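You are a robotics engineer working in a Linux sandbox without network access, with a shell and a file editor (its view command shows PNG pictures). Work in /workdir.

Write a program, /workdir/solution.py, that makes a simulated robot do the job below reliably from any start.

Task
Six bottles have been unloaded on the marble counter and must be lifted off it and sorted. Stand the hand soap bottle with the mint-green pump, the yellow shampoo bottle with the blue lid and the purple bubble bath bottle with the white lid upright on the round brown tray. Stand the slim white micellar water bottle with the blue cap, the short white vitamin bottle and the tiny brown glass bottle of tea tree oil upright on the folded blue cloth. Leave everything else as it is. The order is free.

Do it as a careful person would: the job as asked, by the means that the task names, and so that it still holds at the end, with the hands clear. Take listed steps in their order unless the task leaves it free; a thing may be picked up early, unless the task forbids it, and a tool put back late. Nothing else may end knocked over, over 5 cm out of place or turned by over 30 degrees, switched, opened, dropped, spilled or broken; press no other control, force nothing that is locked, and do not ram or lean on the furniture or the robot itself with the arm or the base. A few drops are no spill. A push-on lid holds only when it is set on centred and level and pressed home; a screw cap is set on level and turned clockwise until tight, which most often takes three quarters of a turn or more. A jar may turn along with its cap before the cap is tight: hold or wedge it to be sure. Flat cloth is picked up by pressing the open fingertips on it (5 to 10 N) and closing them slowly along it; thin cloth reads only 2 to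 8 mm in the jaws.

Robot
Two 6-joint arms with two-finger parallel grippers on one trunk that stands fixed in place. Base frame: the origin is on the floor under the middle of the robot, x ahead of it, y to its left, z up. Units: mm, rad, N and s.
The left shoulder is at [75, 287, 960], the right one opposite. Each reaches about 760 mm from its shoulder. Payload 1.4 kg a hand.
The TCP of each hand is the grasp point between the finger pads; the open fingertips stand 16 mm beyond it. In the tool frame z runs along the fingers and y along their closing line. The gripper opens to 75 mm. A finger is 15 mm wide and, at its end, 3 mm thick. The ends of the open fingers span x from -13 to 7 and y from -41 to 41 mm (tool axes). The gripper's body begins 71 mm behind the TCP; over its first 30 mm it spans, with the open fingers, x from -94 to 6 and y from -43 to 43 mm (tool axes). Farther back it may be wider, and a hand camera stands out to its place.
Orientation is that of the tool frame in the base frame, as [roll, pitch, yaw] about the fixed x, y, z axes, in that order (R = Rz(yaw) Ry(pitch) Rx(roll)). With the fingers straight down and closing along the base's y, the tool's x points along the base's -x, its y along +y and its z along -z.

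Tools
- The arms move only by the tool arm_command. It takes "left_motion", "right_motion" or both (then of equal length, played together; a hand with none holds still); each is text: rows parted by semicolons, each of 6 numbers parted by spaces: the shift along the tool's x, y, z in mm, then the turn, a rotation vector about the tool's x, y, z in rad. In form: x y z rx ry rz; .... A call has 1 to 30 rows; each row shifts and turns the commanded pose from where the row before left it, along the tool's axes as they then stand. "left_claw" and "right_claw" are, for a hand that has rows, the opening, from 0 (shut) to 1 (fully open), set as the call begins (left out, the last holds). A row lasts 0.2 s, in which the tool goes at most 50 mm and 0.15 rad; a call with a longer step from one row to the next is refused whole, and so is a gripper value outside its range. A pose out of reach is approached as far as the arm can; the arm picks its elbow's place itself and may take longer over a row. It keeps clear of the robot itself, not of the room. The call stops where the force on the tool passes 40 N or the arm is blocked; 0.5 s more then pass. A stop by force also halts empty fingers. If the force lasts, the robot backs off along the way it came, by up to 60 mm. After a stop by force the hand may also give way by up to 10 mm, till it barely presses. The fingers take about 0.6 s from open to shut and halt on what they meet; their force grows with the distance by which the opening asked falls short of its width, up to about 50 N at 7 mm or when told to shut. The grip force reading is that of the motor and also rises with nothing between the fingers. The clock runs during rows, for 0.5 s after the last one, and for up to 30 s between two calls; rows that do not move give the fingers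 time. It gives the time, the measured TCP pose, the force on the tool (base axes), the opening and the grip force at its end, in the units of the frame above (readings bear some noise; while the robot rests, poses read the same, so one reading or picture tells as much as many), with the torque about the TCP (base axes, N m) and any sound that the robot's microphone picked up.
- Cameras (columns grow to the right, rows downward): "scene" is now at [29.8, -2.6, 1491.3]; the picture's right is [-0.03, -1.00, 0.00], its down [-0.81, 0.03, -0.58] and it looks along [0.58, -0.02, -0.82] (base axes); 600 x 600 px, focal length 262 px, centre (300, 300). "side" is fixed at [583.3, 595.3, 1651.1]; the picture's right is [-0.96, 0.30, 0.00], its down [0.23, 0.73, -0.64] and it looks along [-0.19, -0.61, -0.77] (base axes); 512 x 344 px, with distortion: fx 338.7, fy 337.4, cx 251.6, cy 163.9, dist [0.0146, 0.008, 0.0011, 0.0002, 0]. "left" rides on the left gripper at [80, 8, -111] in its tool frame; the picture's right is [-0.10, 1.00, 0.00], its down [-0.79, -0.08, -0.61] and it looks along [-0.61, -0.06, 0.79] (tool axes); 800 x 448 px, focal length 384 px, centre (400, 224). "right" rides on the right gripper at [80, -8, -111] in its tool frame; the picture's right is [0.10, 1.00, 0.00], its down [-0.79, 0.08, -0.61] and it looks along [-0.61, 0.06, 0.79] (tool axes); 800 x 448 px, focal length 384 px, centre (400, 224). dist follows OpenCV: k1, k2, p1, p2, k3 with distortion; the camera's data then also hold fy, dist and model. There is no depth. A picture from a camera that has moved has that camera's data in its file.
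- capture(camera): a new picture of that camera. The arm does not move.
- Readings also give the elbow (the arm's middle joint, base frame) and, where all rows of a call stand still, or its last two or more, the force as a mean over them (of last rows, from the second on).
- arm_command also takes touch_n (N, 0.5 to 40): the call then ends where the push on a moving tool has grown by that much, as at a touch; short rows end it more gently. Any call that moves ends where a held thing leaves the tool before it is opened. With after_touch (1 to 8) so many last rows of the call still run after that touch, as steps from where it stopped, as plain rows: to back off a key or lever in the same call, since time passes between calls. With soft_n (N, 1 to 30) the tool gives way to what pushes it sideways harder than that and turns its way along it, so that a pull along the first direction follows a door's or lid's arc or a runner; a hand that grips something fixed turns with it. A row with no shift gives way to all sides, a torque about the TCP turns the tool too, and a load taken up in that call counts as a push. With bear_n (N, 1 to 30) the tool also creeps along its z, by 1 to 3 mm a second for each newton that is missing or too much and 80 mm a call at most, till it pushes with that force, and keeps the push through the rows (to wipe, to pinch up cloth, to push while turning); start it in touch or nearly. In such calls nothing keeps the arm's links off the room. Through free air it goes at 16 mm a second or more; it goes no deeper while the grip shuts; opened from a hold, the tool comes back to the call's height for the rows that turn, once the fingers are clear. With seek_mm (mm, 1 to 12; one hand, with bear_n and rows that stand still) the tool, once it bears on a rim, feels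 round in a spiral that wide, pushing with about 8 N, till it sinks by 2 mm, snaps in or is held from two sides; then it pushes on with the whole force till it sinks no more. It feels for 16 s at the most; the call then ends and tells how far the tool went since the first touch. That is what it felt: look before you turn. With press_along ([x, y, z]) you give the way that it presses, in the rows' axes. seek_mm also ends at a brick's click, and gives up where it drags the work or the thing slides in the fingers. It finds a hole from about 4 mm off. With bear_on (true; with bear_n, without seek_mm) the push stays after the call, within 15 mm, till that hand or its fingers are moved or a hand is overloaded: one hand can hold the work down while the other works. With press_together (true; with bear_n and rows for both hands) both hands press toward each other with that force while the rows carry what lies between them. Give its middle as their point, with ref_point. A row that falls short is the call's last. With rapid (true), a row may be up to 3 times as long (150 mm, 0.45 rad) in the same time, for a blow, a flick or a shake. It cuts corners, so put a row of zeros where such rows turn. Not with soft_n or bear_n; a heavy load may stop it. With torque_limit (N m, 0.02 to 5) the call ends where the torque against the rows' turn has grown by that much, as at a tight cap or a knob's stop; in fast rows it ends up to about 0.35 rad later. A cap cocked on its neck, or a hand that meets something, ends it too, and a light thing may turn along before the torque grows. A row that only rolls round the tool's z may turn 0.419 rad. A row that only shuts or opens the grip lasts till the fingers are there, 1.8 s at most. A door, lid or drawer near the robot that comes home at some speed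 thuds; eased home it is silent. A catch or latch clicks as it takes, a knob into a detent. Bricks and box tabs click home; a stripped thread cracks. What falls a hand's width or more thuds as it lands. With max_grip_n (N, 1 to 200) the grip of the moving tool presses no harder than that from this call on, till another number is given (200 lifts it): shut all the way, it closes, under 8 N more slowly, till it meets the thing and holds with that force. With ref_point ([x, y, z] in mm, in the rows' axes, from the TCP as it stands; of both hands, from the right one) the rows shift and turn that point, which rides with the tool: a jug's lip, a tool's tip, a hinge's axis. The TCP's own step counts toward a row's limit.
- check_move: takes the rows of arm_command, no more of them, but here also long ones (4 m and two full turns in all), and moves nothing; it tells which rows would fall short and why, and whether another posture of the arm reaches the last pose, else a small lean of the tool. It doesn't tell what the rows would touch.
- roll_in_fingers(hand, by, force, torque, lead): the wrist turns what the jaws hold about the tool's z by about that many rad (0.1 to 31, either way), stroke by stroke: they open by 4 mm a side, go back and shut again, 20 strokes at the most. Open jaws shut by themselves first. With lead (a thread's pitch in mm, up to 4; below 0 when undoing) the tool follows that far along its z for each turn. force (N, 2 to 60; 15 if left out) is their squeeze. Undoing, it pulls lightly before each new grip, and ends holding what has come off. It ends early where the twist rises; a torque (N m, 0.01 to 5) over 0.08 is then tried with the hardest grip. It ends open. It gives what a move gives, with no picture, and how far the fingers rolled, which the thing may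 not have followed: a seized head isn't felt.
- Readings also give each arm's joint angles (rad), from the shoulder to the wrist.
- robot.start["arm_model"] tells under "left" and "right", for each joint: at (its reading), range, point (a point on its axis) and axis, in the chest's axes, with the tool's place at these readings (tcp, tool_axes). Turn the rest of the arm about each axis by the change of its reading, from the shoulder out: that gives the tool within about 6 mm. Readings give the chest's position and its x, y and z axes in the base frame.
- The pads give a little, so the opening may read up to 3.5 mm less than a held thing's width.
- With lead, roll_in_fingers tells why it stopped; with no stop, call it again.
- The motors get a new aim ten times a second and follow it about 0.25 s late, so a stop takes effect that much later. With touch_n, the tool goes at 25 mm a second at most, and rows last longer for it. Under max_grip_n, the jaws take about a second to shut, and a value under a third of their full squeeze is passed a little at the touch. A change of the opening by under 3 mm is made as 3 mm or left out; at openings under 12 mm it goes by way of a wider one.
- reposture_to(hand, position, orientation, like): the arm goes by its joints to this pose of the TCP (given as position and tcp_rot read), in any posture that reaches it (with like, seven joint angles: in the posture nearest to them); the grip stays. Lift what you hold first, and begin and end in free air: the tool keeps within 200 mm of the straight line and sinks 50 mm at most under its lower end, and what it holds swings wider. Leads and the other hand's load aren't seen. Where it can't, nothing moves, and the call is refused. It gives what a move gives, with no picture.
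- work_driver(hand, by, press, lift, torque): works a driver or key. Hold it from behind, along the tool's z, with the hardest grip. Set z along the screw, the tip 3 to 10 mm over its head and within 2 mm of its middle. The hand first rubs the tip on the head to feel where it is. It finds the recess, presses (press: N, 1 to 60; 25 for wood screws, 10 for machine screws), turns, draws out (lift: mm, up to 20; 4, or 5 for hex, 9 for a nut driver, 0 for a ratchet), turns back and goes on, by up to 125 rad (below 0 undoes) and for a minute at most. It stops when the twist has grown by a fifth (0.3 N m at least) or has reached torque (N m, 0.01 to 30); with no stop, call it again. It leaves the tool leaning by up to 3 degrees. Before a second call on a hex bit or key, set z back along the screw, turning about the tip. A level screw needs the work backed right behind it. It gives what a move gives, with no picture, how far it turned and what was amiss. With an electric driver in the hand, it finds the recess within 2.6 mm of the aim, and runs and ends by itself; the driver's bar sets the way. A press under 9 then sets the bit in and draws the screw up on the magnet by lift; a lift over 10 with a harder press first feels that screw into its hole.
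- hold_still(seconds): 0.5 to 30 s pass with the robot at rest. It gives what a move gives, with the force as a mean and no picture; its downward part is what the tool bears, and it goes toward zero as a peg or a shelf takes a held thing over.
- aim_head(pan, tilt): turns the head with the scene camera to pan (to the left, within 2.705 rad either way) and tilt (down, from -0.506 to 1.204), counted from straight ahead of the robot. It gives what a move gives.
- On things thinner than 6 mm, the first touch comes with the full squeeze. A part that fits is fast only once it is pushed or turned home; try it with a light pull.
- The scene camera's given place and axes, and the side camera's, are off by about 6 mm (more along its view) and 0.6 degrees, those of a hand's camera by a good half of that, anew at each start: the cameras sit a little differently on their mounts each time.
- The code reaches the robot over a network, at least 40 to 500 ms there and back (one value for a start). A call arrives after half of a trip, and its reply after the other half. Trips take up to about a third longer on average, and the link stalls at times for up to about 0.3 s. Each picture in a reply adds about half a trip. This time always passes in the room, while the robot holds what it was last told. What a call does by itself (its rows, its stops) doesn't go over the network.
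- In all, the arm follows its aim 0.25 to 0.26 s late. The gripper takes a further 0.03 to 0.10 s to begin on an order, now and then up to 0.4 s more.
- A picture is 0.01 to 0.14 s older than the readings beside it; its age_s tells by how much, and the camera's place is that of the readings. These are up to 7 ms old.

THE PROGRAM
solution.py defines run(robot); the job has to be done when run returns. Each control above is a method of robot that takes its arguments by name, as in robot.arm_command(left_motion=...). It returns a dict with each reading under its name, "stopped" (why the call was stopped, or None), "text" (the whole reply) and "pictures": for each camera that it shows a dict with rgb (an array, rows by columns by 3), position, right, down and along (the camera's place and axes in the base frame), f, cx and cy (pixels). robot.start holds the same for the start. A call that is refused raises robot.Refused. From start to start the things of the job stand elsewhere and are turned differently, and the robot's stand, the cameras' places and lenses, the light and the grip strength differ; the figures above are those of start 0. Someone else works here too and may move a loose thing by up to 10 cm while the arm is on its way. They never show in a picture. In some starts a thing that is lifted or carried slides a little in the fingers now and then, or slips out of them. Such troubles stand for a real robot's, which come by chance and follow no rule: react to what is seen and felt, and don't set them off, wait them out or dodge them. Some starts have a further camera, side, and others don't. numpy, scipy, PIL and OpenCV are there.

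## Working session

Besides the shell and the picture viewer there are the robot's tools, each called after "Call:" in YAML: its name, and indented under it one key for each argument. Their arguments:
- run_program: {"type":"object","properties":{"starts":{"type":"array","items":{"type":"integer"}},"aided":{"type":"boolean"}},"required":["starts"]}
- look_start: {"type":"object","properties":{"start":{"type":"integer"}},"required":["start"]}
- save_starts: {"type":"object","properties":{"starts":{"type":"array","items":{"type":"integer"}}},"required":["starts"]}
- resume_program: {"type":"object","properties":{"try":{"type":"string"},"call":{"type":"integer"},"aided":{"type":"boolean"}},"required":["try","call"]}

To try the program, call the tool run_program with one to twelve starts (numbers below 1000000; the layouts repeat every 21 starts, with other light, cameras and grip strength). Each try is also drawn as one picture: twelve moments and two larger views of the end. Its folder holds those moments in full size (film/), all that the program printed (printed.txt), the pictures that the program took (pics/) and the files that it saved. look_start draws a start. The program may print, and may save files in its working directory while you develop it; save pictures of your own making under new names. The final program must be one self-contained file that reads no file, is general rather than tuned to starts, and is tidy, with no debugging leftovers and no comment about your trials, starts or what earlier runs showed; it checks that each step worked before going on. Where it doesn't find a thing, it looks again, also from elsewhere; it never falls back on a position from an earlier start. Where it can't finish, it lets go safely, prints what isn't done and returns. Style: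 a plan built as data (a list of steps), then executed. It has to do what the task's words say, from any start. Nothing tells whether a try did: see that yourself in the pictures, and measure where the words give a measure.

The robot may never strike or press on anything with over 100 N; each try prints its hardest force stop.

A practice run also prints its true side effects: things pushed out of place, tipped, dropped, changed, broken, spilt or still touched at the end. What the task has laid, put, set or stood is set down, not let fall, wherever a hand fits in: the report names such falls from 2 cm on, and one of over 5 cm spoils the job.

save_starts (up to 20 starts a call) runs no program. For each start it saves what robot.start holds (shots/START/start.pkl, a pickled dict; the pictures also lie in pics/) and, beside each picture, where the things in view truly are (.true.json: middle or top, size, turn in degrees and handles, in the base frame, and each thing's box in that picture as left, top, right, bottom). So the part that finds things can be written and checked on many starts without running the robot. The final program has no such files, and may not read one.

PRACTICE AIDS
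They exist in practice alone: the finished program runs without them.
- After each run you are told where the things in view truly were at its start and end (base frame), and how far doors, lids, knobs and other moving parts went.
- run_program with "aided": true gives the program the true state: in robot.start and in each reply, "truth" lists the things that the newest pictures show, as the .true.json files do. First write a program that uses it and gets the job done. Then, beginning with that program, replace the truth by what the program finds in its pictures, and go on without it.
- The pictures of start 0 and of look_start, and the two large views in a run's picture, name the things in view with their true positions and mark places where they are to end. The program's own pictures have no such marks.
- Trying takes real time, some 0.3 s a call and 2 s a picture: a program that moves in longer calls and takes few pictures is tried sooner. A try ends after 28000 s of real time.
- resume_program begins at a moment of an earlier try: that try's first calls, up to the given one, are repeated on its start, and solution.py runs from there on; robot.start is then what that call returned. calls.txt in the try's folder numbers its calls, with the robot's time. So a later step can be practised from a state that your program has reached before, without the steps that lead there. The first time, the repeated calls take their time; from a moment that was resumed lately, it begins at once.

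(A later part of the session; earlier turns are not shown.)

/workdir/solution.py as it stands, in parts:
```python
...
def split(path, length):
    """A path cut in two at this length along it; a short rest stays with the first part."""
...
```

Call:
run_program:
  starts: [63,64,65,66,67,68,69,70,71,72]

```text
start 63: the program ran to its end; ended at 332 s after 278 calls; force stops 0; side effects: none; picture: runs/017_start63/film.png
truly, at the start (base frame, mm): hand soap bottle middle [570.0, -350.0, 867.0], turned -90.0 degrees; round tray top [630.0, -140.0, 804.0], turned -90.0 degrees; junior shampoo bottle middle [439.0, -358.0, 897.0], turned -172.0 degrees; bubble bath bottle middle [436.0, -165.0, 888.0], turned 151.0 degrees; oil dropper bottle middle [430.0, 50.0, 840.0], turned -90.0 degrees; folded cleaning cloth middle [613.0, 137.0, 810.0], turned -63.0 degrees; pill bottle middle [439.0, 168.0, 848.0], turned -32.0 degrees; micellar water bottle middle [464.0, 378.0, 866.0], turned 175.0 degrees; lid middle [439.0, 168.0, 890.0], turned -32.0 degrees; junior shampoo bottle flip lid middle [439.0, -358.0, 1000.0], turned to -0.0 degrees (shut 0.0, open 150.0); lid middle [430.0, 50.0, 874.0], turned -90.0 degrees; basin downlight switch middle [440.0, -598.0, 1200.0], turned to 5.0 degrees (shut -5.0, open 5.0); lid middle [464.0, 378.0, 927.0], turned 175.0 degrees; bubble bath bottle flip lid middle [436.0, -165.0, 980.0], turned to -0.0 degrees (shut 0.0, open 150.0); soap pump middle [570.0, -348.0, 976.0], slid to -0.0 (shut 0.0, open 12.0); pump collar middle [570.0, -350.0, 879.0], turned -90.0 degrees
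truly, at the end (base frame, mm): hand soap bottle middle [580.0, -156.0, 871.0], turned -69.0 degrees; round tray top [630.0, -140.0, 804.0], turned -90.0 degrees; junior shampoo bottle middle [671.0, -183.0, 901.0], turned -153.0 degrees; bubble bath bottle middle [648.0, -80.0, 892.0], turned 152.0 degrees; oil dropper bottle middle [629.0, 92.0, 860.0], turned -66.0 degrees; folded cleaning cloth middle [615.0, 137.0, 810.0], turned -63.0 degrees; pill bottle middle [654.0, 169.0, 868.0], turned -25.0 degrees; micellar water bottle middle [580.0, 145.0, 887.0], turned 146.0 degrees; soap pump middle [578.0, -154.0, 980.0], slid to -0.0 (shut 0.0, open 12.0); basin downlight switch middle [440.0, -598.0, 1200.0], turned to 5.0 degrees (shut -5.0, open 5.0); pump collar middle [580.0, -156.0, 883.0], turned -69.0 degrees; junior shampoo bottle flip lid middle [671.0, -183.0, 1004.0], turned to -0.0 degrees (shut 0.0, open 150.0); bubble bath bottle flip lid middle [648.0, -80.0, 984.0], turned to -0.0 degrees (shut 0.0, open 150.0); right towel ring middle [298.0, -490.0, 657.0], turned to 0.0 degrees (shut 0.0, open 90.0)
truly, parts that move: junior shampoo bottle flip lid turns from 0 (shut) to 150 (open) degrees: -0 at the start, -0 to -0 on the way, -0 at the end; basin downlight switch turns from -5 (shut) to 5 (open) degrees: 5 at the start, 5 to 5 on the way, 5 at the end; bubble bath bottle flip lid turns from 0 (shut) to 150 (open) degrees: -0 at the start, -0 to 0.1 on the way, -0 at the end; soap pump slides from 0 (shut) to 12 (open) mm: -0 at the start, -0 to -0 on the way, -0 at the end; right towel ring turns from 0 (shut) to 90 (open) degrees: 0 at the start, 0 to 0 on the way, 0 at the end; top drawer unit drawer slides from 0 (shut) to 333 (open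) mm: 0 at the start, 0 to 0 on the way, 0 at the end
All six bottles stand in their places.

start 64: the program ran to its end; ended at 360 s after 285 calls; force stops 0; side effects: none; picture: runs/017_start64/film.png
truly, at the start (base frame, mm): hand soap bottle middle [570.0, -400.0, 867.0], turned -90.0 degrees; round tray top [630.0, -190.0, 804.0], turned -90.0 degrees; junior shampoo bottle middle [430.0, -372.0, 897.0], turned 98.0 degrees; bubble bath bottle middle [424.0, -177.0, 888.0], turned 121.0 degrees; oil dropper bottle middle [430.0, 0.0, 840.0], turned -90.0 degrees; folded cleaning cloth middle [620.0, 70.0, 810.0], turned -90.0 degrees; pill bottle middle [417.0, 201.0, 848.0], turned -67.0 degrees; micellar water bottle middle [563.0, 308.0, 866.0], turned 67.0 degrees; junior shampoo bottle flip lid middle [430.0, -372.0, 1000.0], turned to -0.0 degrees (shut 0.0, open 150.0); lid middle [417.0, 201.0, 890.0], turned -67.0 degrees; lid middle [430.0, 0.0, 874.0], turned -90.0 degrees; room lights switch middle [354.0, -648.0, 1200.0], turned to 5.0 degrees (shut -5.0, open 5.0); basin downlight switch middle [440.0, -648.0, 1200.0], turned to 5.0 degrees (shut -5.0, open 5.0); bubble bath bottle flip lid middle [424.0, -177.0, 980.0], turned to -0.0 degrees (shut 0.0, open 150.0); soap pump middle [569.0, -398.0, 976.0], slid to -0.0 (shut 0.0, open 12.0); pump collar middle [570.0, -400.0, 879.0], turned -90.0 degrees
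truly, at the end (base frame, mm): hand soap bottle middle [576.0, -201.0, 871.0], turned -68.0 degrees; round tray top [630.0, -190.0, 804.0], turned -90.0 degrees; junior shampoo bottle middle [671.0, -238.0, 901.0], turned 115.0 degrees; bubble bath bottle middle [652.0, -127.0, 892.0], turned 119.0 degrees; oil dropper bottle middle [634.0, 17.0, 860.0], turned -72.0 degrees; folded cleaning cloth middle [625.0, 68.0, 810.0], turned -92.0 degrees; pill bottle middle [585.0, 84.0, 868.0], turned -73.0 degrees; micellar water bottle middle [669.0, 93.0, 887.0], turned 61.0 degrees; soap pump middle [574.0, -200.0, 980.0], slid to -0.0 (shut 0.0, open 12.0); pump collar middle [576.0, -201.0, 883.0], turned -68.0 degrees; room lights switch middle [354.0, -648.0, 1200.0], turned to 5.0 degrees (shut -5.0, open 5.0); basin downlight switch middle [440.0, -648.0, 1200.0], turned to 5.0 degrees (shut -5.0, open 5.0); junior shampoo bottle flip lid middle [671.0, -237.0, 1004.0], turned to -0.0 degrees (shut 0.0, open 150.0); bubble bath bottle flip lid middle [652.0, -127.0, 984.0], turned to -0.0 degrees (shut 0.0, open 150.0); round tray middle [630.0, -190.0, 812.0], turned -90.0 degrees
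truly, parts that move: junior shampoo bottle flip lid turns from 0 (shut) to 150 (open) degrees: -0 at the start, -0 to 0.3 on the way, -0 at the end; room lights switch turns from -5 (shut) to 5 (open) degrees: 5 at the start, 5 to 5 on the way, 5 at the end; basin downlight switch turns from -5 (shut) to 5 (open) degrees: 5 at the start, 5 to 5 on the way, 5 at the end; bubble bath bottle flip lid turns from 0 (shut) to 150 (open) degrees: -0 at the start, -0 to 0.2 on the way, -0 at the end; soap pump slides from 0 (shut) to 12 (open) mm: -0 at the start, -0 to -0 on the way, -0 at the end; top drawer unit drawer slides from 0 (shut) to 333 (open) mm: 0 at the start, 0 to 0 on the way, 0 at the end
All six bottles stand in their places.

start 65: the program ran to its end; ended at 351 s after 278 calls; force stops 0; side effects: none; picture: runs/017_start65/film.png
truly, at the start (base frame, mm): hand soap bottle middle [570.0, -350.0, 867.0], turned -90.0 degrees; round tray top [630.0, -140.0, 804.0], turned -90.0 degrees; junior shampoo bottle middle [383.0, -238.0, 897.0], turned 13.0 degrees; bubble bath bottle middle [406.0, -50.0, 888.0], turned 178.0 degrees; oil dropper bottle middle [430.0, 50.0, 840.0], turned -90.0 degrees; folded cleaning cloth middle [624.0, 144.0, 810.0], turned 18.0 degrees; pill bottle middle [400.0, 167.0, 848.0], turned 86.0 degrees; micellar water bottle middle [448.0, 279.0, 866.0], turned -138.0 degrees; lid middle [400.0, 167.0, 890.0], turned 86.0 degrees; bubble bath bottle flip lid middle [406.0, -50.0, 980.0], turned to -0.0 degrees (shut 0.0, open 150.0); lid middle [430.0, 50.0, 874.0], turned -90.0 degrees; room lights switch middle [354.0, -598.0, 1200.0], turned to 5.0 degrees (shut -5.0, open 5.0); junior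 shampoo bottle flip lid middle [383.0, -238.0, 1000.0], turned to -0.0 degrees (shut 0.0, open 150.0); lid middle [448.0, 279.0, 927.0], turned -138.0 degrees; basin downlight switch middle [440.0, -598.0, 1200.0], turned to 5.0 degrees (shut -5.0, open 5.0); soap pump middle [569.0, -348.0, 976.0], slid to -0.0 (shut 0.0, open 12.0)
truly, at the end (base frame, mm): hand soap bottle middle [580.0, -158.0, 871.0], turned -69.0 degrees; round tray top [630.0, -140.0, 804.0], turned -90.0 degrees; junior shampoo bottle middle [649.0, -82.0, 901.0], turned 23.0 degrees; bubble bath bottle middle [680.0, -178.0, 892.0], turned 148.0 degrees; oil dropper bottle middle [644.0, 97.0, 860.0], turned -76.0 degrees; folded cleaning cloth middle [630.0, 142.0, 810.0], turned 17.0 degrees; pill bottle middle [588.0, 155.0, 868.0], turned 102.0 degrees; micellar water bottle middle [668.0, 176.0, 887.0], turned -146.0 degrees; room lights switch middle [354.0, -598.0, 1200.0], turned to 5.0 degrees (shut -5.0, open 5.0); soap pump middle [578.0, -157.0, 980.0], slid to -0.0 (shut 0.0, open 12.0); basin downlight switch middle [440.0, -598.0, 1200.0], turned to 5.0 degrees (shut -5.0, open 5.0); pump collar middle [580.0, -158.0, 883.0], turned -69.0 degrees; bubble bath bottle flip lid middle [680.0, -178.0, 984.0], turned to -0.0 degrees (shut 0.0, open 150.0); junior shampoo bottle flip lid middle [649.0, -83.0, 1004.0], turned to -0.0 degrees (shut 0.0, open 150.0); right towel ring middle [298.0, -490.0, 657.0], turned to 0.0 degrees (shut 0.0, open 90.0)
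truly, parts that move: bubble bath bottle flip lid turns from 0 (shut) to 150 (open) degrees: -0 at the start, -0 to 0.1 on the way, -0 at the end; room lights switch turns from -5 (shut) to 5 (open) degrees: 5 at the start, 5 to 5 on the way, 5 at the end; junior shampoo bottle flip lid turns from 0 (shut) to 150 (open) degrees: -0 at the start, -0 to -0 on the way, -0 at the end; basin downlight switch turns from -5 (shut) to 5 (open) degrees: 5 at the start, 5 to 5 on the way, 5 at the end; soap pump slides from 0 (shut) to 12 (open) mm: -0 at the start, -0 to -0 on the way, -0 at the end; right towel ring turns from 0 (shut) to 90 (open) degrees: 0 at the start, 0 to 0 on the way, 0 at the end; top drawer unit drawer slides from 0 (shut) to 333 (open) mm: 0 at the start, 0 to 0 on the way, 0 at the end
All six bottles stand in their places.

start 66: the program ran to its end; ended at 364 s after 304 calls; force stops 0; side effects: none; picture: runs/017_start66/film.png
truly, at the start (base frame, mm): hand soap bottle middle [620.0, -300.0, 867.0], turned -90.0 degrees; round tray top [680.0, -90.0, 804.0], turned -90.0 degrees; junior shampoo bottle middle [535.0, -334.0, 897.0], turned -93.0 degrees; bubble bath bottle middle [456.0, -77.0, 888.0], turned -64.0 degrees; oil dropper bottle middle [480.0, 100.0, 840.0], turned -90.0 degrees; folded cleaning cloth middle [689.0, 177.0, 810.0], turned 7.0 degrees; pill bottle middle [475.0, 217.0, 848.0], turned 93.0 degrees; micellar water bottle middle [603.0, 482.0, 866.0], turned 71.0 degrees; lid middle [475.0, 217.0, 890.0], turned 93.0 degrees; lid middle [480.0, 100.0, 874.0], turned -90.0 degrees; bubble bath bottle flip lid middle [456.0, -77.0, 980.0], turned to -0.0 degrees (shut 0.0, open 150.0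); junior shampoo bottle flip lid middle [535.0, -334.0, 1000.0], turned to -0.0 degrees (shut 0.0, open 150.0); basin downlight switch middle [490.0, -548.0, 1200.0], turned to 5.0 degrees (shut -5.0, open 5.0); right towel ring middle [348.0, -440.0, 657.0], turned to 0.0 degrees (shut 0.0, open 90.0); soap pump middle [619.0, -298.0, 976.0], slid to -0.0 (shut 0.0, open 12.0); pump collar middle [620.0, -300.0, 879.0], turned -90.0 degrees
truly, at the end (base frame, mm): hand soap bottle middle [628.0, -112.0, 871.0], turned -71.0 degrees; round tray top [680.0, -90.0, 804.0], turned -90.0 degrees; junior shampoo bottle middle [727.0, -130.0, 901.0], turned -74.0 degrees; bubble bath bottle middle [690.0, -27.0, 892.0], turned -69.0 degrees; oil dropper bottle middle [722.0, 208.0, 860.0], turned -92.0 degrees; folded cleaning cloth middle [693.0, 176.0, 810.0], turned 7.0 degrees; pill bottle middle [707.0, 133.0, 868.0], turned 89.0 degrees; micellar water bottle middle [650.0, 186.0, 887.0], turned 40.0 degrees; basin downlight switch middle [490.0, -548.0, 1200.0], turned to 5.0 degrees (shut -5.0, open 5.0); soap pump middle [627.0, -110.0, 980.0], slid to -0.0 (shut 0.0, open 12.0); pump collar middle [628.0, -112.0, 883.0], turned -71.0 degrees; right towel ring middle [348.0, -440.0, 657.0], turned to 0.0 degrees (shut 0.0, open 90.0)
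truly, parts that move: bubble bath bottle flip lid turns from 0 (shut) to 150 (open) degrees: -0 at the start, -0 to 0.2 on the way, -0 at the end; junior shampoo bottle flip lid turns from 0 (shut) to 150 (open) degrees: -0 at the start, -0 to 0.2 on the way, -0 at the end; basin downlight switch turns from -5 (shut) to 5 (open) degrees: 5 at the start, 5 to 5 on the way, 5 at the end; right towel ring turns from 0 (shut) to 90 (open) degrees: 0 at the start, 0 to 0 on the way, 0 at the end; soap pump slides from 0 (shut) to 12 (open) mm: -0 at the start, -0 to -0 on the way, -0 at the end; left linen cupboard door turns from 0 (shut) to 108 (open) degrees: 0 at the start, 0 to 0 on the way, 0 at the end; top drawer unit drawer slides from 0 (shut) to 333 (open) mm: 0 at the start, 0 to 0 on the way, 0 at the end; left towel ring turns from 0 (shut) to 90 (open) degrees: 0 at the start, 0 to 0 on the way, 0 at the end
All six bottles stand in their places.

start 67: the program ran to its end; ended at 385 s after 290 calls; force stops 0; side effects: none; picture: runs/017_start67/film.png
truly, at the start (base frame, mm): hand soap bottle middle [570.0, -400.0, 867.0], turned -90.0 degrees; round tray top [630.0, -190.0, 804.0], turned -90.0 degrees; junior shampoo bottle middle [404.0, -417.0, 897.0], turned -127.0 degrees; bubble bath bottle middle [432.0, -258.0, 888.0], turned 47.0 degrees; oil dropper bottle middle [430.0, 0.0, 840.0], turned -90.0 degrees; folded cleaning cloth middle [641.0, 166.0, 810.0], turned -13.0 degrees; pill bottle middle [401.0, 143.0, 848.0], turned -91.0 degrees; micellar water bottle middle [488.0, 210.0, 866.0], turned -105.0 degrees; junior shampoo bottle flip lid middle [404.0, -417.0, 1000.0], turned to -0.0 degrees (shut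 0.0, open 150.0); lid middle [401.0, 143.0, 890.0], turned -91.0 degrees; lid middle [430.0, 0.0, 874.0], turned -90.0 degrees; room lights switch middle [354.0, -648.0, 1200.0], turned to 5.0 degrees (shut -5.0, open 5.0); lid middle [488.0, 210.0, 927.0], turned -105.0 degrees; bubble bath bottle flip lid middle [432.0, -258.0, 980.0], turned to -0.0 degrees (shut 0.0, open 150.0); basin downlight switch middle [440.0, -648.0, 1200.0], turned to 5.0 degrees (shut -5.0, open 5.0); soap pump middle [569.0, -398.0, 976.0], slid to -0.0 (shut 0.0, open 12.0)
truly, at the end (base frame, mm): hand soap bottle middle [579.0, -202.0, 871.0], turned -68.0 degrees; round tray top [630.0, -190.0, 804.0], turned -90.0 degrees; junior shampoo bottle middle [677.0, -238.0, 901.0], turned -103.0 degrees; bubble bath bottle middle [659.0, -134.0, 892.0], turned 56.0 degrees; oil dropper bottle middle [668.0, 122.0, 860.0], turned -47.0 degrees; folded cleaning cloth middle [646.0, 165.0, 810.0], turned -14.0 degrees; pill bottle middle [608.0, 173.0, 868.0], turned -81.0 degrees; micellar water bottle middle [682.0, 201.0, 887.0], turned -81.0 degrees; soap pump middle [578.0, -201.0, 980.0], slid to -0.0 (shut 0.0, open 12.0); pump collar middle [579.0, -202.0, 883.0], turned -68.0 degrees; room lights switch middle [354.0, -648.0, 1200.0], turned to 5.0 degrees (shut -5.0, open 5.0); basin downlight switch middle [440.0, -648.0, 1200.0], turned to 5.0 degrees (shut -5.0, open 5.0); junior shampoo bottle flip lid middle [677.0, -238.0, 1004.0], turned to -0.0 degrees (shut 0.0, open 150.0); bubble bath bottle flip lid middle [659.0, -135.0, 984.0], turned to -0.0 degrees (shut 0.0, open 150.0); round tray middle [630.0, -190.0, 812.0], turned -90.0 degrees
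truly, parts that move: junior shampoo bottle flip lid turns from 0 (shut) to 150 (open) degrees: -0 at the start, -0 to 0.2 on the way, -0 at the end; room lights switch turns from -5 (shut) to 5 (open) degrees: 5 at the start, 5 to 5 on the way, 5 at the end; bubble bath bottle flip lid turns from 0 (shut) to 150 (open) degrees: -0 at the start, -0 to -0 on the way, -0 at the end; basin downlight switch turns from -5 (shut) to 5 (open) degrees: 5 at the start, 5 to 5 on the way, 5 at the end; soap pump slides from 0 (shut) to 12 (open) mm: -0 at the start, -0 to -0 on the way, -0 at the end; right towel ring turns from 0 (shut) to 90 (open) degrees: 0 at the start, 0 to 0 on the way, 0 at the end; top drawer unit drawer slides from 0 (shut) to 333 (open) mm: 0 at the start, 0 to 0 on the way, 0 at the end
All six bottles stand in their places.

start 68: the program ran to its end; ended at 381 s after 275 calls; force stops 0; side effects: none; picture: runs/017_start68/film.png
truly, at the start (base frame, mm): hand soap bottle middle [570.0, -300.0, 867.0], turned -90.0 degrees; round tray top [630.0, -90.0, 804.0], turned -90.0 degrees; junior shampoo bottle middle [441.0, -279.0, 897.0], turned -19.0 degrees; bubble bath bottle middle [437.0, 27.0, 888.0], turned -77.0 degrees; oil dropper bottle middle [430.0, 100.0, 840.0], turned -90.0 degrees; folded cleaning cloth middle [627.0, 170.0, 810.0], turned -94.0 degrees; pill bottle middle [400.0, 177.0, 848.0], turned 50.0 degrees; micellar water bottle middle [569.0, 336.0, 866.0], turned 51.0 degrees; bubble bath bottle flip lid middle [437.0, 27.0, 980.0], turned to -0.0 degrees (shut 0.0, open 150.0); lid middle [400.0, 177.0, 890.0], turned 49.0 degrees; lid middle [430.0, 100.0, 874.0], turned -90.0 degrees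; junior shampoo bottle flip lid middle [441.0, -279.0, 1000.0], turned to -0.0 degrees (shut 0.0, open 150.0); basin downlight switch middle [440.0, -548.0, 1200.0], turned to 5.0 degrees (shut -5.0, open 5.0); soap pump middle [570.0, -298.0, 976.0], slid to -0.0 (shut 0.0, open 12.0); pump collar middle [570.0, -300.0, 879.0], turned -90.0 degrees; right towel ring middle [298.0, -440.0, 657.0], turned to 0.0 degrees (shut 0.0, open 90.0)
truly, at the end (base frame, mm): hand soap bottle middle [579.0, -109.0, 871.0], turned -65.0 degrees; round tray top [630.0, -90.0, 804.0], turned -90.0 degrees; junior shampoo bottle middle [643.0, -29.0, 901.0], turned 2.0 degrees; bubble bath bottle middle [678.0, -126.0, 892.0], turned -102.0 degrees; oil dropper bottle middle [647.0, 123.0, 860.0], turned -78.0 degrees; folded cleaning cloth middle [630.0, 170.0, 810.0], turned -94.0 degrees; pill bottle middle [668.0, 198.0, 868.0], turned 70.0 degrees; micellar water bottle middle [590.0, 177.0, 887.0], turned 34.0 degrees; basin downlight switch middle [440.0, -548.0, 1200.0], turned to 5.0 degrees (shut -5.0, open 5.0); soap pump middle [578.0, -108.0, 980.0], slid to -0.0 (shut 0.0, open 12.0); pump collar middle [579.0, -109.0, 883.0], turned -65.0 degrees; right towel ring middle [298.0, -440.0, 657.0], turned to 0.0 degrees (shut 0.0, open 90.0); bubble bath bottle flip lid middle [677.0, -126.0, 984.0], turned to -0.0 degrees (shut 0.0, open 150.0); lid middle [590.0, 177.0, 948.0], turned 34.0 degrees
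truly, parts that move: bubble bath bottle flip lid turns from 0 (shut) to 150 (open) degrees: -0 at the start, -0 to -0 on the way, -0 at the end; junior shampoo bottle flip lid turns from 0 (shut) to 150 (open) degrees: -0 at the start, -0 to -0 on the way, -0 at the end; basin downlight switch turns from -5 (shut) to 5 (open) degrees: 5 at the start, 5 to 5 on the way, 5 at the end; soap pump slides from 0 (shut) to 12 (open) mm: -0 at the start, -0 to -0 on the way, -0 at the end; right towel ring turns from 0 (shut) to 90 (open) degrees: 0 at the start, 0 to 0 on the way, 0 at the end; left linen cupboard door turns from 0 (shut) to 108 (open) degrees: 0 at the start, 0 to 0 on the way, 0 at the end; top drawer unit drawer slides from 0 (shut) to 333 (open) mm: 0 at the start, 0 to 0 on the way, 0 at the end
All six bottles stand in their places.

start 69: the program ran to its end; ended at 431 s after 291 calls; force stops 0; side effects: none; picture: runs/017_start69/film.png
truly, at the start (base frame, mm): hand soap bottle middle [570.0, -350.0, 867.0], turned -90.0 degrees; round tray top [630.0, -140.0, 804.0], turned -90.0 degrees; junior shampoo bottle middle [457.0, -337.0, 897.0], turned -141.0 degrees; bubble bath bottle middle [414.0, -170.0, 888.0], turned 161.0 degrees; oil dropper bottle middle [430.0, 50.0, 840.0], turned -90.0 degrees; folded cleaning cloth middle [626.0, 207.0, 810.0], turned 144.0 degrees; pill bottle middle [407.0, 233.0, 848.0], turned -31.0 degrees; micellar water bottle middle [497.0, 376.0, 866.0], turned 135.0 degrees; lid middle [407.0, 233.0, 890.0], turned -31.0 degrees; lid middle [430.0, 50.0, 874.0], turned -90.0 degrees; junior shampoo bottle flip lid middle [457.0, -337.0, 1000.0], turned to -0.0 degrees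 (shut 0.0, open 150.0); bubble bath bottle flip lid middle [414.0, -170.0, 980.0], turned to -0.0 degrees (shut 0.0, open 150.0); lid middle [497.0, 376.0, 927.0], turned 135.0 degrees; soap pump middle [569.0, -348.0, 976.0], slid to -0.0 (shut 0.0, open 12.0); pump collar middle [570.0, -350.0, 879.0], turned -90.0 degrees; right towel ring middle [298.0, -490.0, 657.0], turned to 0.0 degrees (shut 0.0, open 90.0)
truly, at the end (base frame, mm): hand soap bottle middle [578.0, -157.0, 871.0], turned -68.0 degrees; round tray top [630.0, -140.0, 804.0], turned -90.0 degrees; junior shampoo bottle middle [668.0, -185.0, 901.0], turned -122.0 degrees; bubble bath bottle middle [644.0, -81.0, 892.0], turned 161.0 degrees; oil dropper bottle middle [663.0, 238.0, 860.0], turned -71.0 degrees; folded cleaning cloth middle [633.0, 206.0, 810.0], turned 144.0 degrees; pill bottle middle [590.0, 210.0, 868.0], turned -20.0 degrees; micellar water bottle middle [646.0, 160.0, 887.0], turned 136.0 degrees; soap pump middle [577.0, -155.0, 980.0], slid to -0.0 (shut 0.0, open 12.0); pump collar middle [578.0, -157.0, 883.0], turned -68.0 degrees; junior shampoo bottle flip lid middle [668.0, -185.0, 1004.0], turned to -0.0 degrees (shut 0.0, open 150.0); bubble bath bottle flip lid middle [645.0, -80.0, 984.0], turned to -0.0 degrees (shut 0.0, open 150.0); lid middle [590.0, 210.0, 911.0], turned -20.0 degrees; right towel ring middle [298.0, -490.0, 657.0], turned to 0.0 degrees (shut 0.0, open 90.0)
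truly, parts that move: junior shampoo bottle flip lid turns from 0 (shut) to 150 (open) degrees: -0 at the start, -0 to 0.1 on the way, -0 at the end; bubble bath bottle flip lid turns from 0 (shut) to 150 (open) degrees: -0 at the start, -0 to -0 on the way, -0 at the end; soap pump slides from 0 (shut) to 12 (open) mm: -0 at the start, -0 to -0 on the way, -0 at the end; right towel ring turns from 0 (shut) to 90 (open) degrees: 0 at the start, 0 to 0 on the way, 0 at the end; top drawer unit drawer slides from 0 (shut) to 333 (open) mm: 0 at the start, 0 to 0 on the way, 0 at the end
All six bottles stand in their places.

start 70: the program ran to its end; ended at 417 s after 289 calls; force stops 0; side effects: none; picture: runs/017_start70/film.png
truly, at the start (base frame, mm): hand soap bottle middle [570.0, -400.0, 867.0], turned -90.0 degrees; round tray top [630.0, -190.0, 804.0], turned -90.0 degrees; junior shampoo bottle middle [445.0, -395.0, 897.0], turned -83.0 degrees; bubble bath bottle middle [414.0, -232.0, 888.0], turned -17.0 degrees; oil dropper bottle middle [430.0, 0.0, 840.0], turned -90.0 degrees; folded cleaning cloth middle [631.0, 79.0, 810.0], turned -86.0 degrees; pill bottle middle [401.0, 250.0, 848.0], turned -126.0 degrees; micellar water bottle middle [550.0, 290.0, 866.0], turned 92.0 degrees; junior shampoo bottle flip lid middle [445.0, -395.0, 1000.0], turned to -0.0 degrees (shut 0.0, open 150.0); lid middle [430.0, 0.0, 874.0], turned -90.0 degrees; lid middle [401.0, 250.0, 890.0], turned -126.0 degrees; room lights switch middle [354.0, -648.0, 1200.0], turned to 5.0 degrees (shut -5.0, open 5.0); bubble bath bottle flip lid middle [414.0, -232.0, 980.0], turned to -0.0 degrees (shut 0.0, open 150.0); basin downlight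 switch middle [440.0, -648.0, 1200.0], turned to 5.0 degrees (shut -5.0, open 5.0); soap pump middle [569.0, -398.0, 976.0], slid to -0.0 (shut 0.0, open 12.0); pump collar middle [570.0, -400.0, 879.0], turned -90.0 degrees
truly, at the end (base frame, mm): hand soap bottle middle [576.0, -203.0, 871.0], turned -68.0 degrees; round tray top [630.0, -190.0, 804.0], turned -90.0 degrees; junior shampoo bottle middle [670.0, -235.0, 901.0], turned -63.0 degrees; bubble bath bottle middle [654.0, -132.0, 892.0], turned -11.0 degrees; oil dropper bottle middle [672.0, 105.0, 860.0], turned -67.0 degrees; folded cleaning cloth middle [634.0, 78.0, 810.0], turned -85.0 degrees; pill bottle middle [597.0, 92.0, 868.0], turned -120.0 degrees; micellar water bottle middle [644.0, 30.0, 887.0], turned 86.0 degrees; soap pump middle [575.0, -202.0, 980.0], slid to -0.0 (shut 0.0, open 12.0); pump collar middle [576.0, -203.0, 883.0], turned -68.0 degrees; room lights switch middle [354.0, -648.0, 1200.0], turned to 5.0 degrees (shut -5.0, open 5.0); basin downlight switch middle [440.0, -648.0, 1200.0], turned to 5.0 degrees (shut -5.0, open 5.0); junior shampoo bottle flip lid middle [669.0, -236.0, 1004.0], turned to -0.0 degrees (shut 0.0, open 150.0); bubble bath bottle flip lid middle [654.0, -132.0, 984.0], turned to -0.0 degrees (shut 0.0, open 150.0); round tray middle [630.0, -190.0, 812.0], turned -90.0 degrees
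truly, parts that move: junior shampoo bottle flip lid turns from 0 (shut) to 150 (open) degrees: -0 at the start, -0 to 0.2 on the way, -0 at the end; room lights switch turns from -5 (shut) to 5 (open) degrees: 5 at the start, 5 to 5 on the way, 5 at the end; bubble bath bottle flip lid turns from 0 (shut) to 150 (open) degrees: -0 at the start, -0 to -0 on the way, -0 at the end; basin downlight switch turns from -5 (shut) to 5 (open) degrees: 5 at the start, 5 to 5 on the way, 5 at the end; soap pump slides from 0 (shut) to 12 (open) mm: -0 at the start, -0 to -0 on the way, -0 at the end; top drawer unit drawer slides from 0 (shut) to 333 (open) mm: 0 at the start, 0 to 0 on the way, 0 at the end
All six bottles stand in their places.

start 71: the program ran to its end; ended at 404 s after 297 calls; force stops 0; side effects: none; picture: runs/017_start71/film.png
truly, at the start (base frame, mm): hand soap bottle middle [570.0, -300.0, 867.0], turned -90.0 degrees; round tray top [630.0, -90.0, 804.0], turned -90.0 degrees; junior shampoo bottle middle [427.0, -215.0, 897.0], turned 37.0 degrees; bubble bath bottle middle [449.0, -13.0, 888.0], turned 103.0 degrees; oil dropper bottle middle [430.0, 100.0, 840.0], turned -90.0 degrees; folded cleaning cloth middle [645.0, 177.0, 810.0], turned 88.0 degrees; pill bottle middle [488.0, 139.0, 848.0], turned 179.0 degrees; micellar water bottle middle [417.0, 291.0, 866.0], turned -25.0 degrees; room lights switch middle [354.0, -548.0, 1200.0], turned to 5.0 degrees (shut -5.0, open 5.0); lid middle [430.0, 100.0, 874.0], turned -90.0 degrees; bubble bath bottle flip lid middle [449.0, -13.0, 980.0], turned to -0.0 degrees (shut 0.0, open 150.0); basin downlight switch middle [440.0, -548.0, 1200.0], turned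 to 5.0 degrees (shut -5.0, open 5.0); lid middle [417.0, 291.0, 927.0], turned -25.0 degrees; lid middle [488.0, 139.0, 890.0], turned 179.0 degrees; junior shampoo bottle flip lid middle [427.0, -215.0, 1000.0], turned to -0.0 degrees (shut 0.0, open 150.0); soap pump middle [569.0, -298.0, 976.0], slid to -0.0 (shut 0.0, open 12.0)
truly, at the end (base frame, mm): hand soap bottle middle [579.0, -114.0, 871.0], turned -70.0 degrees; round tray top [630.0, -90.0, 804.0], turned -90.0 degrees; junior shampoo bottle middle [639.0, -34.0, 901.0], turned 50.0 degrees; bubble bath bottle middle [677.0, -127.0, 892.0], turned 82.0 degrees; oil dropper bottle middle [666.0, 130.0, 860.0], turned -78.0 degrees; folded cleaning cloth middle [652.0, 176.0, 810.0], turned 89.0 degrees; pill bottle middle [608.0, 184.0, 868.0], turned -173.0 degrees; micellar water bottle middle [681.0, 212.0, 887.0], turned -29.0 degrees; room lights switch middle [354.0, -548.0, 1200.0], turned to 5.0 degrees (shut -5.0, open 5.0); basin downlight switch middle [440.0, -548.0, 1200.0], turned to 5.0 degrees (shut -5.0, open 5.0); soap pump middle [577.0, -112.0, 980.0], slid to -0.0 (shut 0.0, open 12.0); pump collar middle [579.0, -114.0, 883.0], turned -70.0 degrees; right towel ring middle [298.0, -440.0, 657.0], turned to 0.0 degrees (shut 0.0, open 90.0); bubble bath bottle flip lid middle [678.0, -128.0, 984.0], turned to -0.0 degrees (shut 0.0, open 150.0)
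truly, parts that move: room lights switch turns from -5 (shut) to 5 (open) degrees: 5 at the start, 5 to 5 on the way, 5 at the end; bubble bath bottle flip lid turns from 0 (shut) to 150 (open) degrees: -0 at the start, -0 to 0.1 on the way, -0 at the end; basin downlight switch turns from -5 (shut) to 5 (open) degrees: 5 at the start, 5 to 5 on the way, 5 at the end; junior shampoo bottle flip lid turns from 0 (shut) to 150 (open) degrees: -0 at the start, -0 to -0 on the way, -0 at the end; soap pump slides from 0 (shut) to 12 (open) mm: -0 at the start, -0 to -0 on the way, -0 at the end; right towel ring turns from 0 (shut) to 90 (open) degrees: 0 at the start, 0 to 0 on the way, 0 at the end; top drawer unit drawer slides from 0 (shut) to 333 (open) mm: 0 at the start, 0 to 0 on the way, 0 at the end
All six bottles stand in their places.

start 72: the program ran to its end; ended at 454 s after 292 calls; force stops 0; side effects: none; picture: runs/017_start72/film.png
truly, at the start (base frame, mm): hand soap bottle middle [620.0, -350.0, 867.0], turned -90.0 degrees; round tray top [680.0, -140.0, 804.0], turned -90.0 degrees; junior shampoo bottle middle [437.0, -304.0, 897.0], turned 149.0 degrees; bubble bath bottle middle [432.0, -47.0, 888.0], turned 177.0 degrees; oil dropper bottle middle [480.0, 50.0, 840.0], turned -90.0 degrees; folded cleaning cloth middle [659.0, 132.0, 810.0], turned -9.0 degrees; pill bottle middle [474.0, 209.0, 848.0], turned -155.0 degrees; micellar water bottle middle [623.0, 419.0, 866.0], turned 141.0 degrees; bubble bath bottle flip lid middle [432.0, -47.0, 980.0], turned to -0.0 degrees (shut 0.0, open 150.0); junior shampoo bottle flip lid middle [437.0, -304.0, 1000.0], turned to -0.0 degrees (shut 0.0, open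 150.0); lid middle [480.0, 50.0, 874.0], turned -90.0 degrees; lid middle [474.0, 209.0, 890.0], turned -155.0 degrees; basin downlight switch middle [490.0, -598.0, 1200.0], turned to 5.0 degrees (shut -5.0, open 5.0); right towel ring middle [348.0, -490.0, 657.0], turned to 0.0 degrees (shut 0.0, open 90.0); soap pump middle [619.0, -348.0, 976.0], slid to -0.0 (shut 0.0, open 12.0); pump collar middle [620.0, -350.0, 879.0], turned -90.0 degrees
truly, at the end (base frame, mm): hand soap bottle middle [625.0, -157.0, 871.0], turned -71.0 degrees; round tray top [680.0, -140.0, 804.0], turned -90.0 degrees; junior shampoo bottle middle [694.0, -81.0, 901.0], turned 166.0 degrees; bubble bath bottle middle [725.0, -183.0, 892.0], turned 151.0 degrees; oil dropper bottle middle [678.0, 83.0, 860.0], turned -70.0 degrees; folded cleaning cloth middle [665.0, 130.0, 810.0], turned -10.0 degrees; pill bottle middle [621.0, 145.0, 868.0], turned -158.0 degrees; micellar water bottle middle [702.0, 164.0, 887.0], turned 98.0 degrees; basin downlight switch middle [490.0, -598.0, 1200.0], turned to 5.0 degrees (shut -5.0, open 5.0); soap pump middle [624.0, -155.0, 980.0], slid to -0.0 (shut 0.0, open 12.0); pump collar middle [625.0, -157.0, 883.0], turned -71.0 degrees
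truly, parts that move: bubble bath bottle flip lid turns from 0 (shut) to 150 (open) degrees: -0 at the start, -0 to 0.1 on the way, -0 at the end; junior shampoo bottle flip lid turns from 0 (shut) to 150 (open) degrees: -0 at the start, -0 to 0.2 on the way, -0 at the end; basin downlight switch turns from -5 (shut) to 5 (open) degrees: 5 at the start, 5 to 5 on the way, 5 at the end; right towel ring turns from 0 (shut) to 90 (open) degrees: 0 at the start, 0 to 0 on the way, 0 at the end; soap pump slides from 0 (shut) to 12 (open) mm: -0 at the start, -0 to -0 on the way, -0 at the end; left linen cupboard door turns from 0 (shut) to 108 (open) degrees: 0 at the start, 0 to 0 on the way, 0 at the end; top drawer unit drawer slides from 0 (shut) to 333 (open) mm: 0 at the start, 0 to 0 on the way, 0 at the end
All six bottles stand in their places.
```

```bash
cd /workdir; python - <<'E'
from PIL import Image, ImageDraw
import glob
ds=sorted(glob.glob('runs/01[67]_*'),key=lambda d:int(d.split('start')[1])); W=Image.new('RGB',(7*270,3*270))
for k,d in enumerate(ds):
    im=Image.open(sorted(glob.glob(d+'/film/*'))[-1]).convert('RGB'); w,h=im.size
    im=im.crop((w//2-200,0,w//2+200,400)).resize((270,270)); ImageDraw.Draw(im).text((4,4),d.split('_')[1],fill='yellow'); W.paste(im,(k%7*270,k//7*270))
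W.save('v/ends.png')
E
md5sum solution.py runs/016_start53/solution.py runs/017_start72/solution.py; cat runs/01[67]_*/printed.txt | sort | uniq -c
```

```text
9f296cfda753214c5ef09b23b025fc68  solution.py
9f296cfda753214c5ef09b23b025fc68  runs/016_start53/solution.py
9f296cfda753214c5ef09b23b025fc68  runs/017_start72/solution.py
     21 All six bottles stand in their places.
```

View /workdir/v/ends.png

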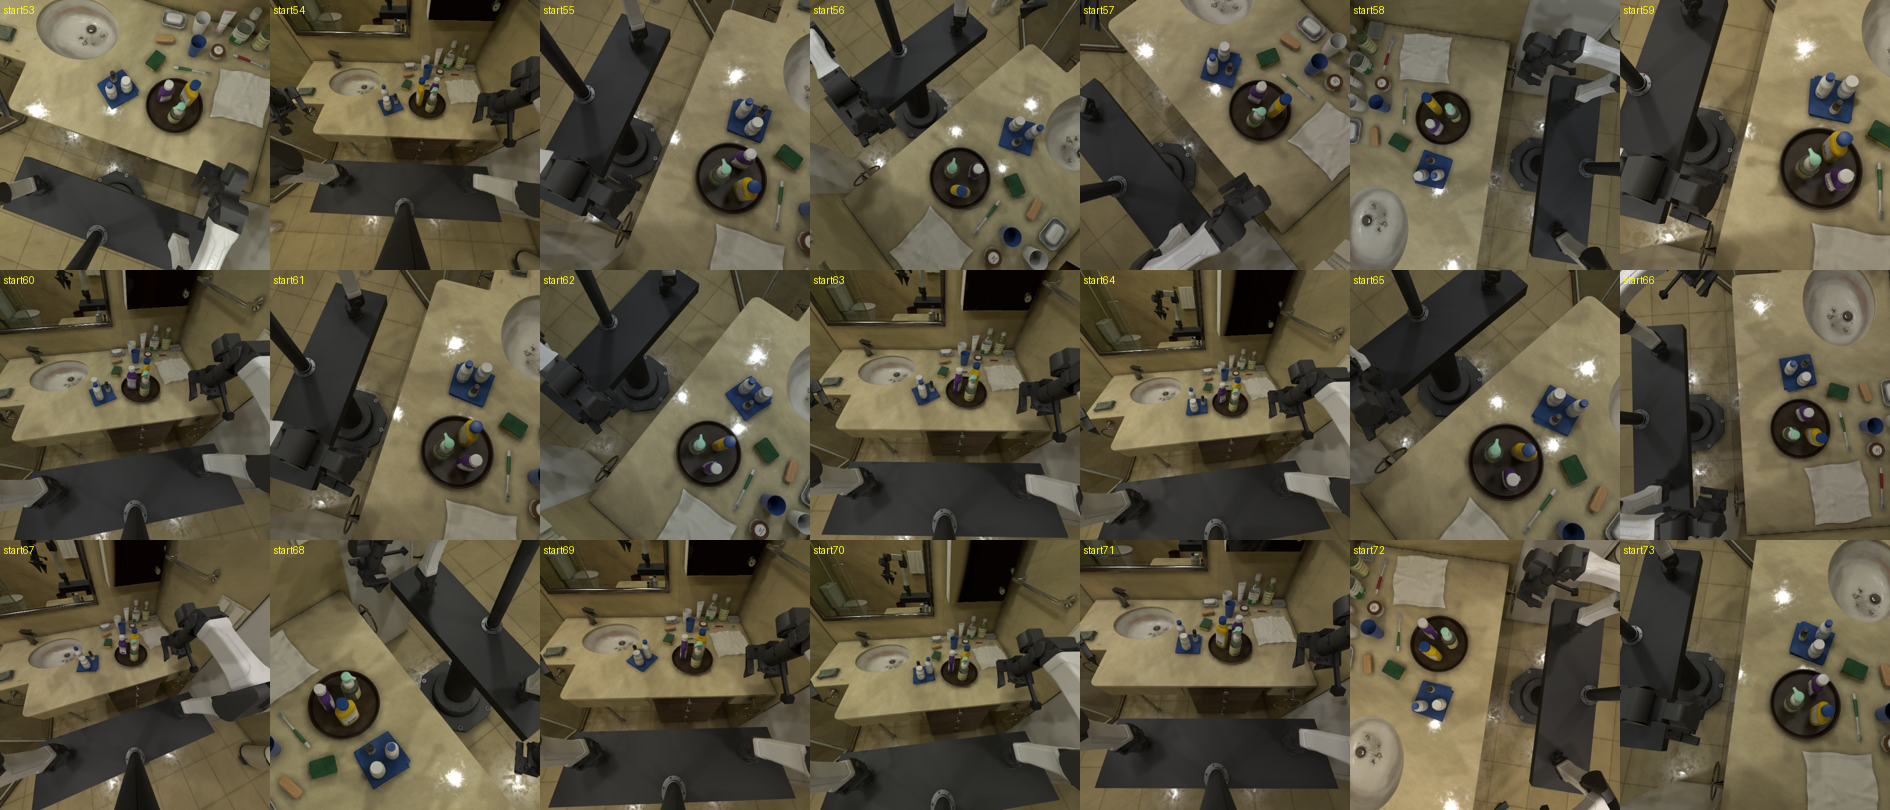

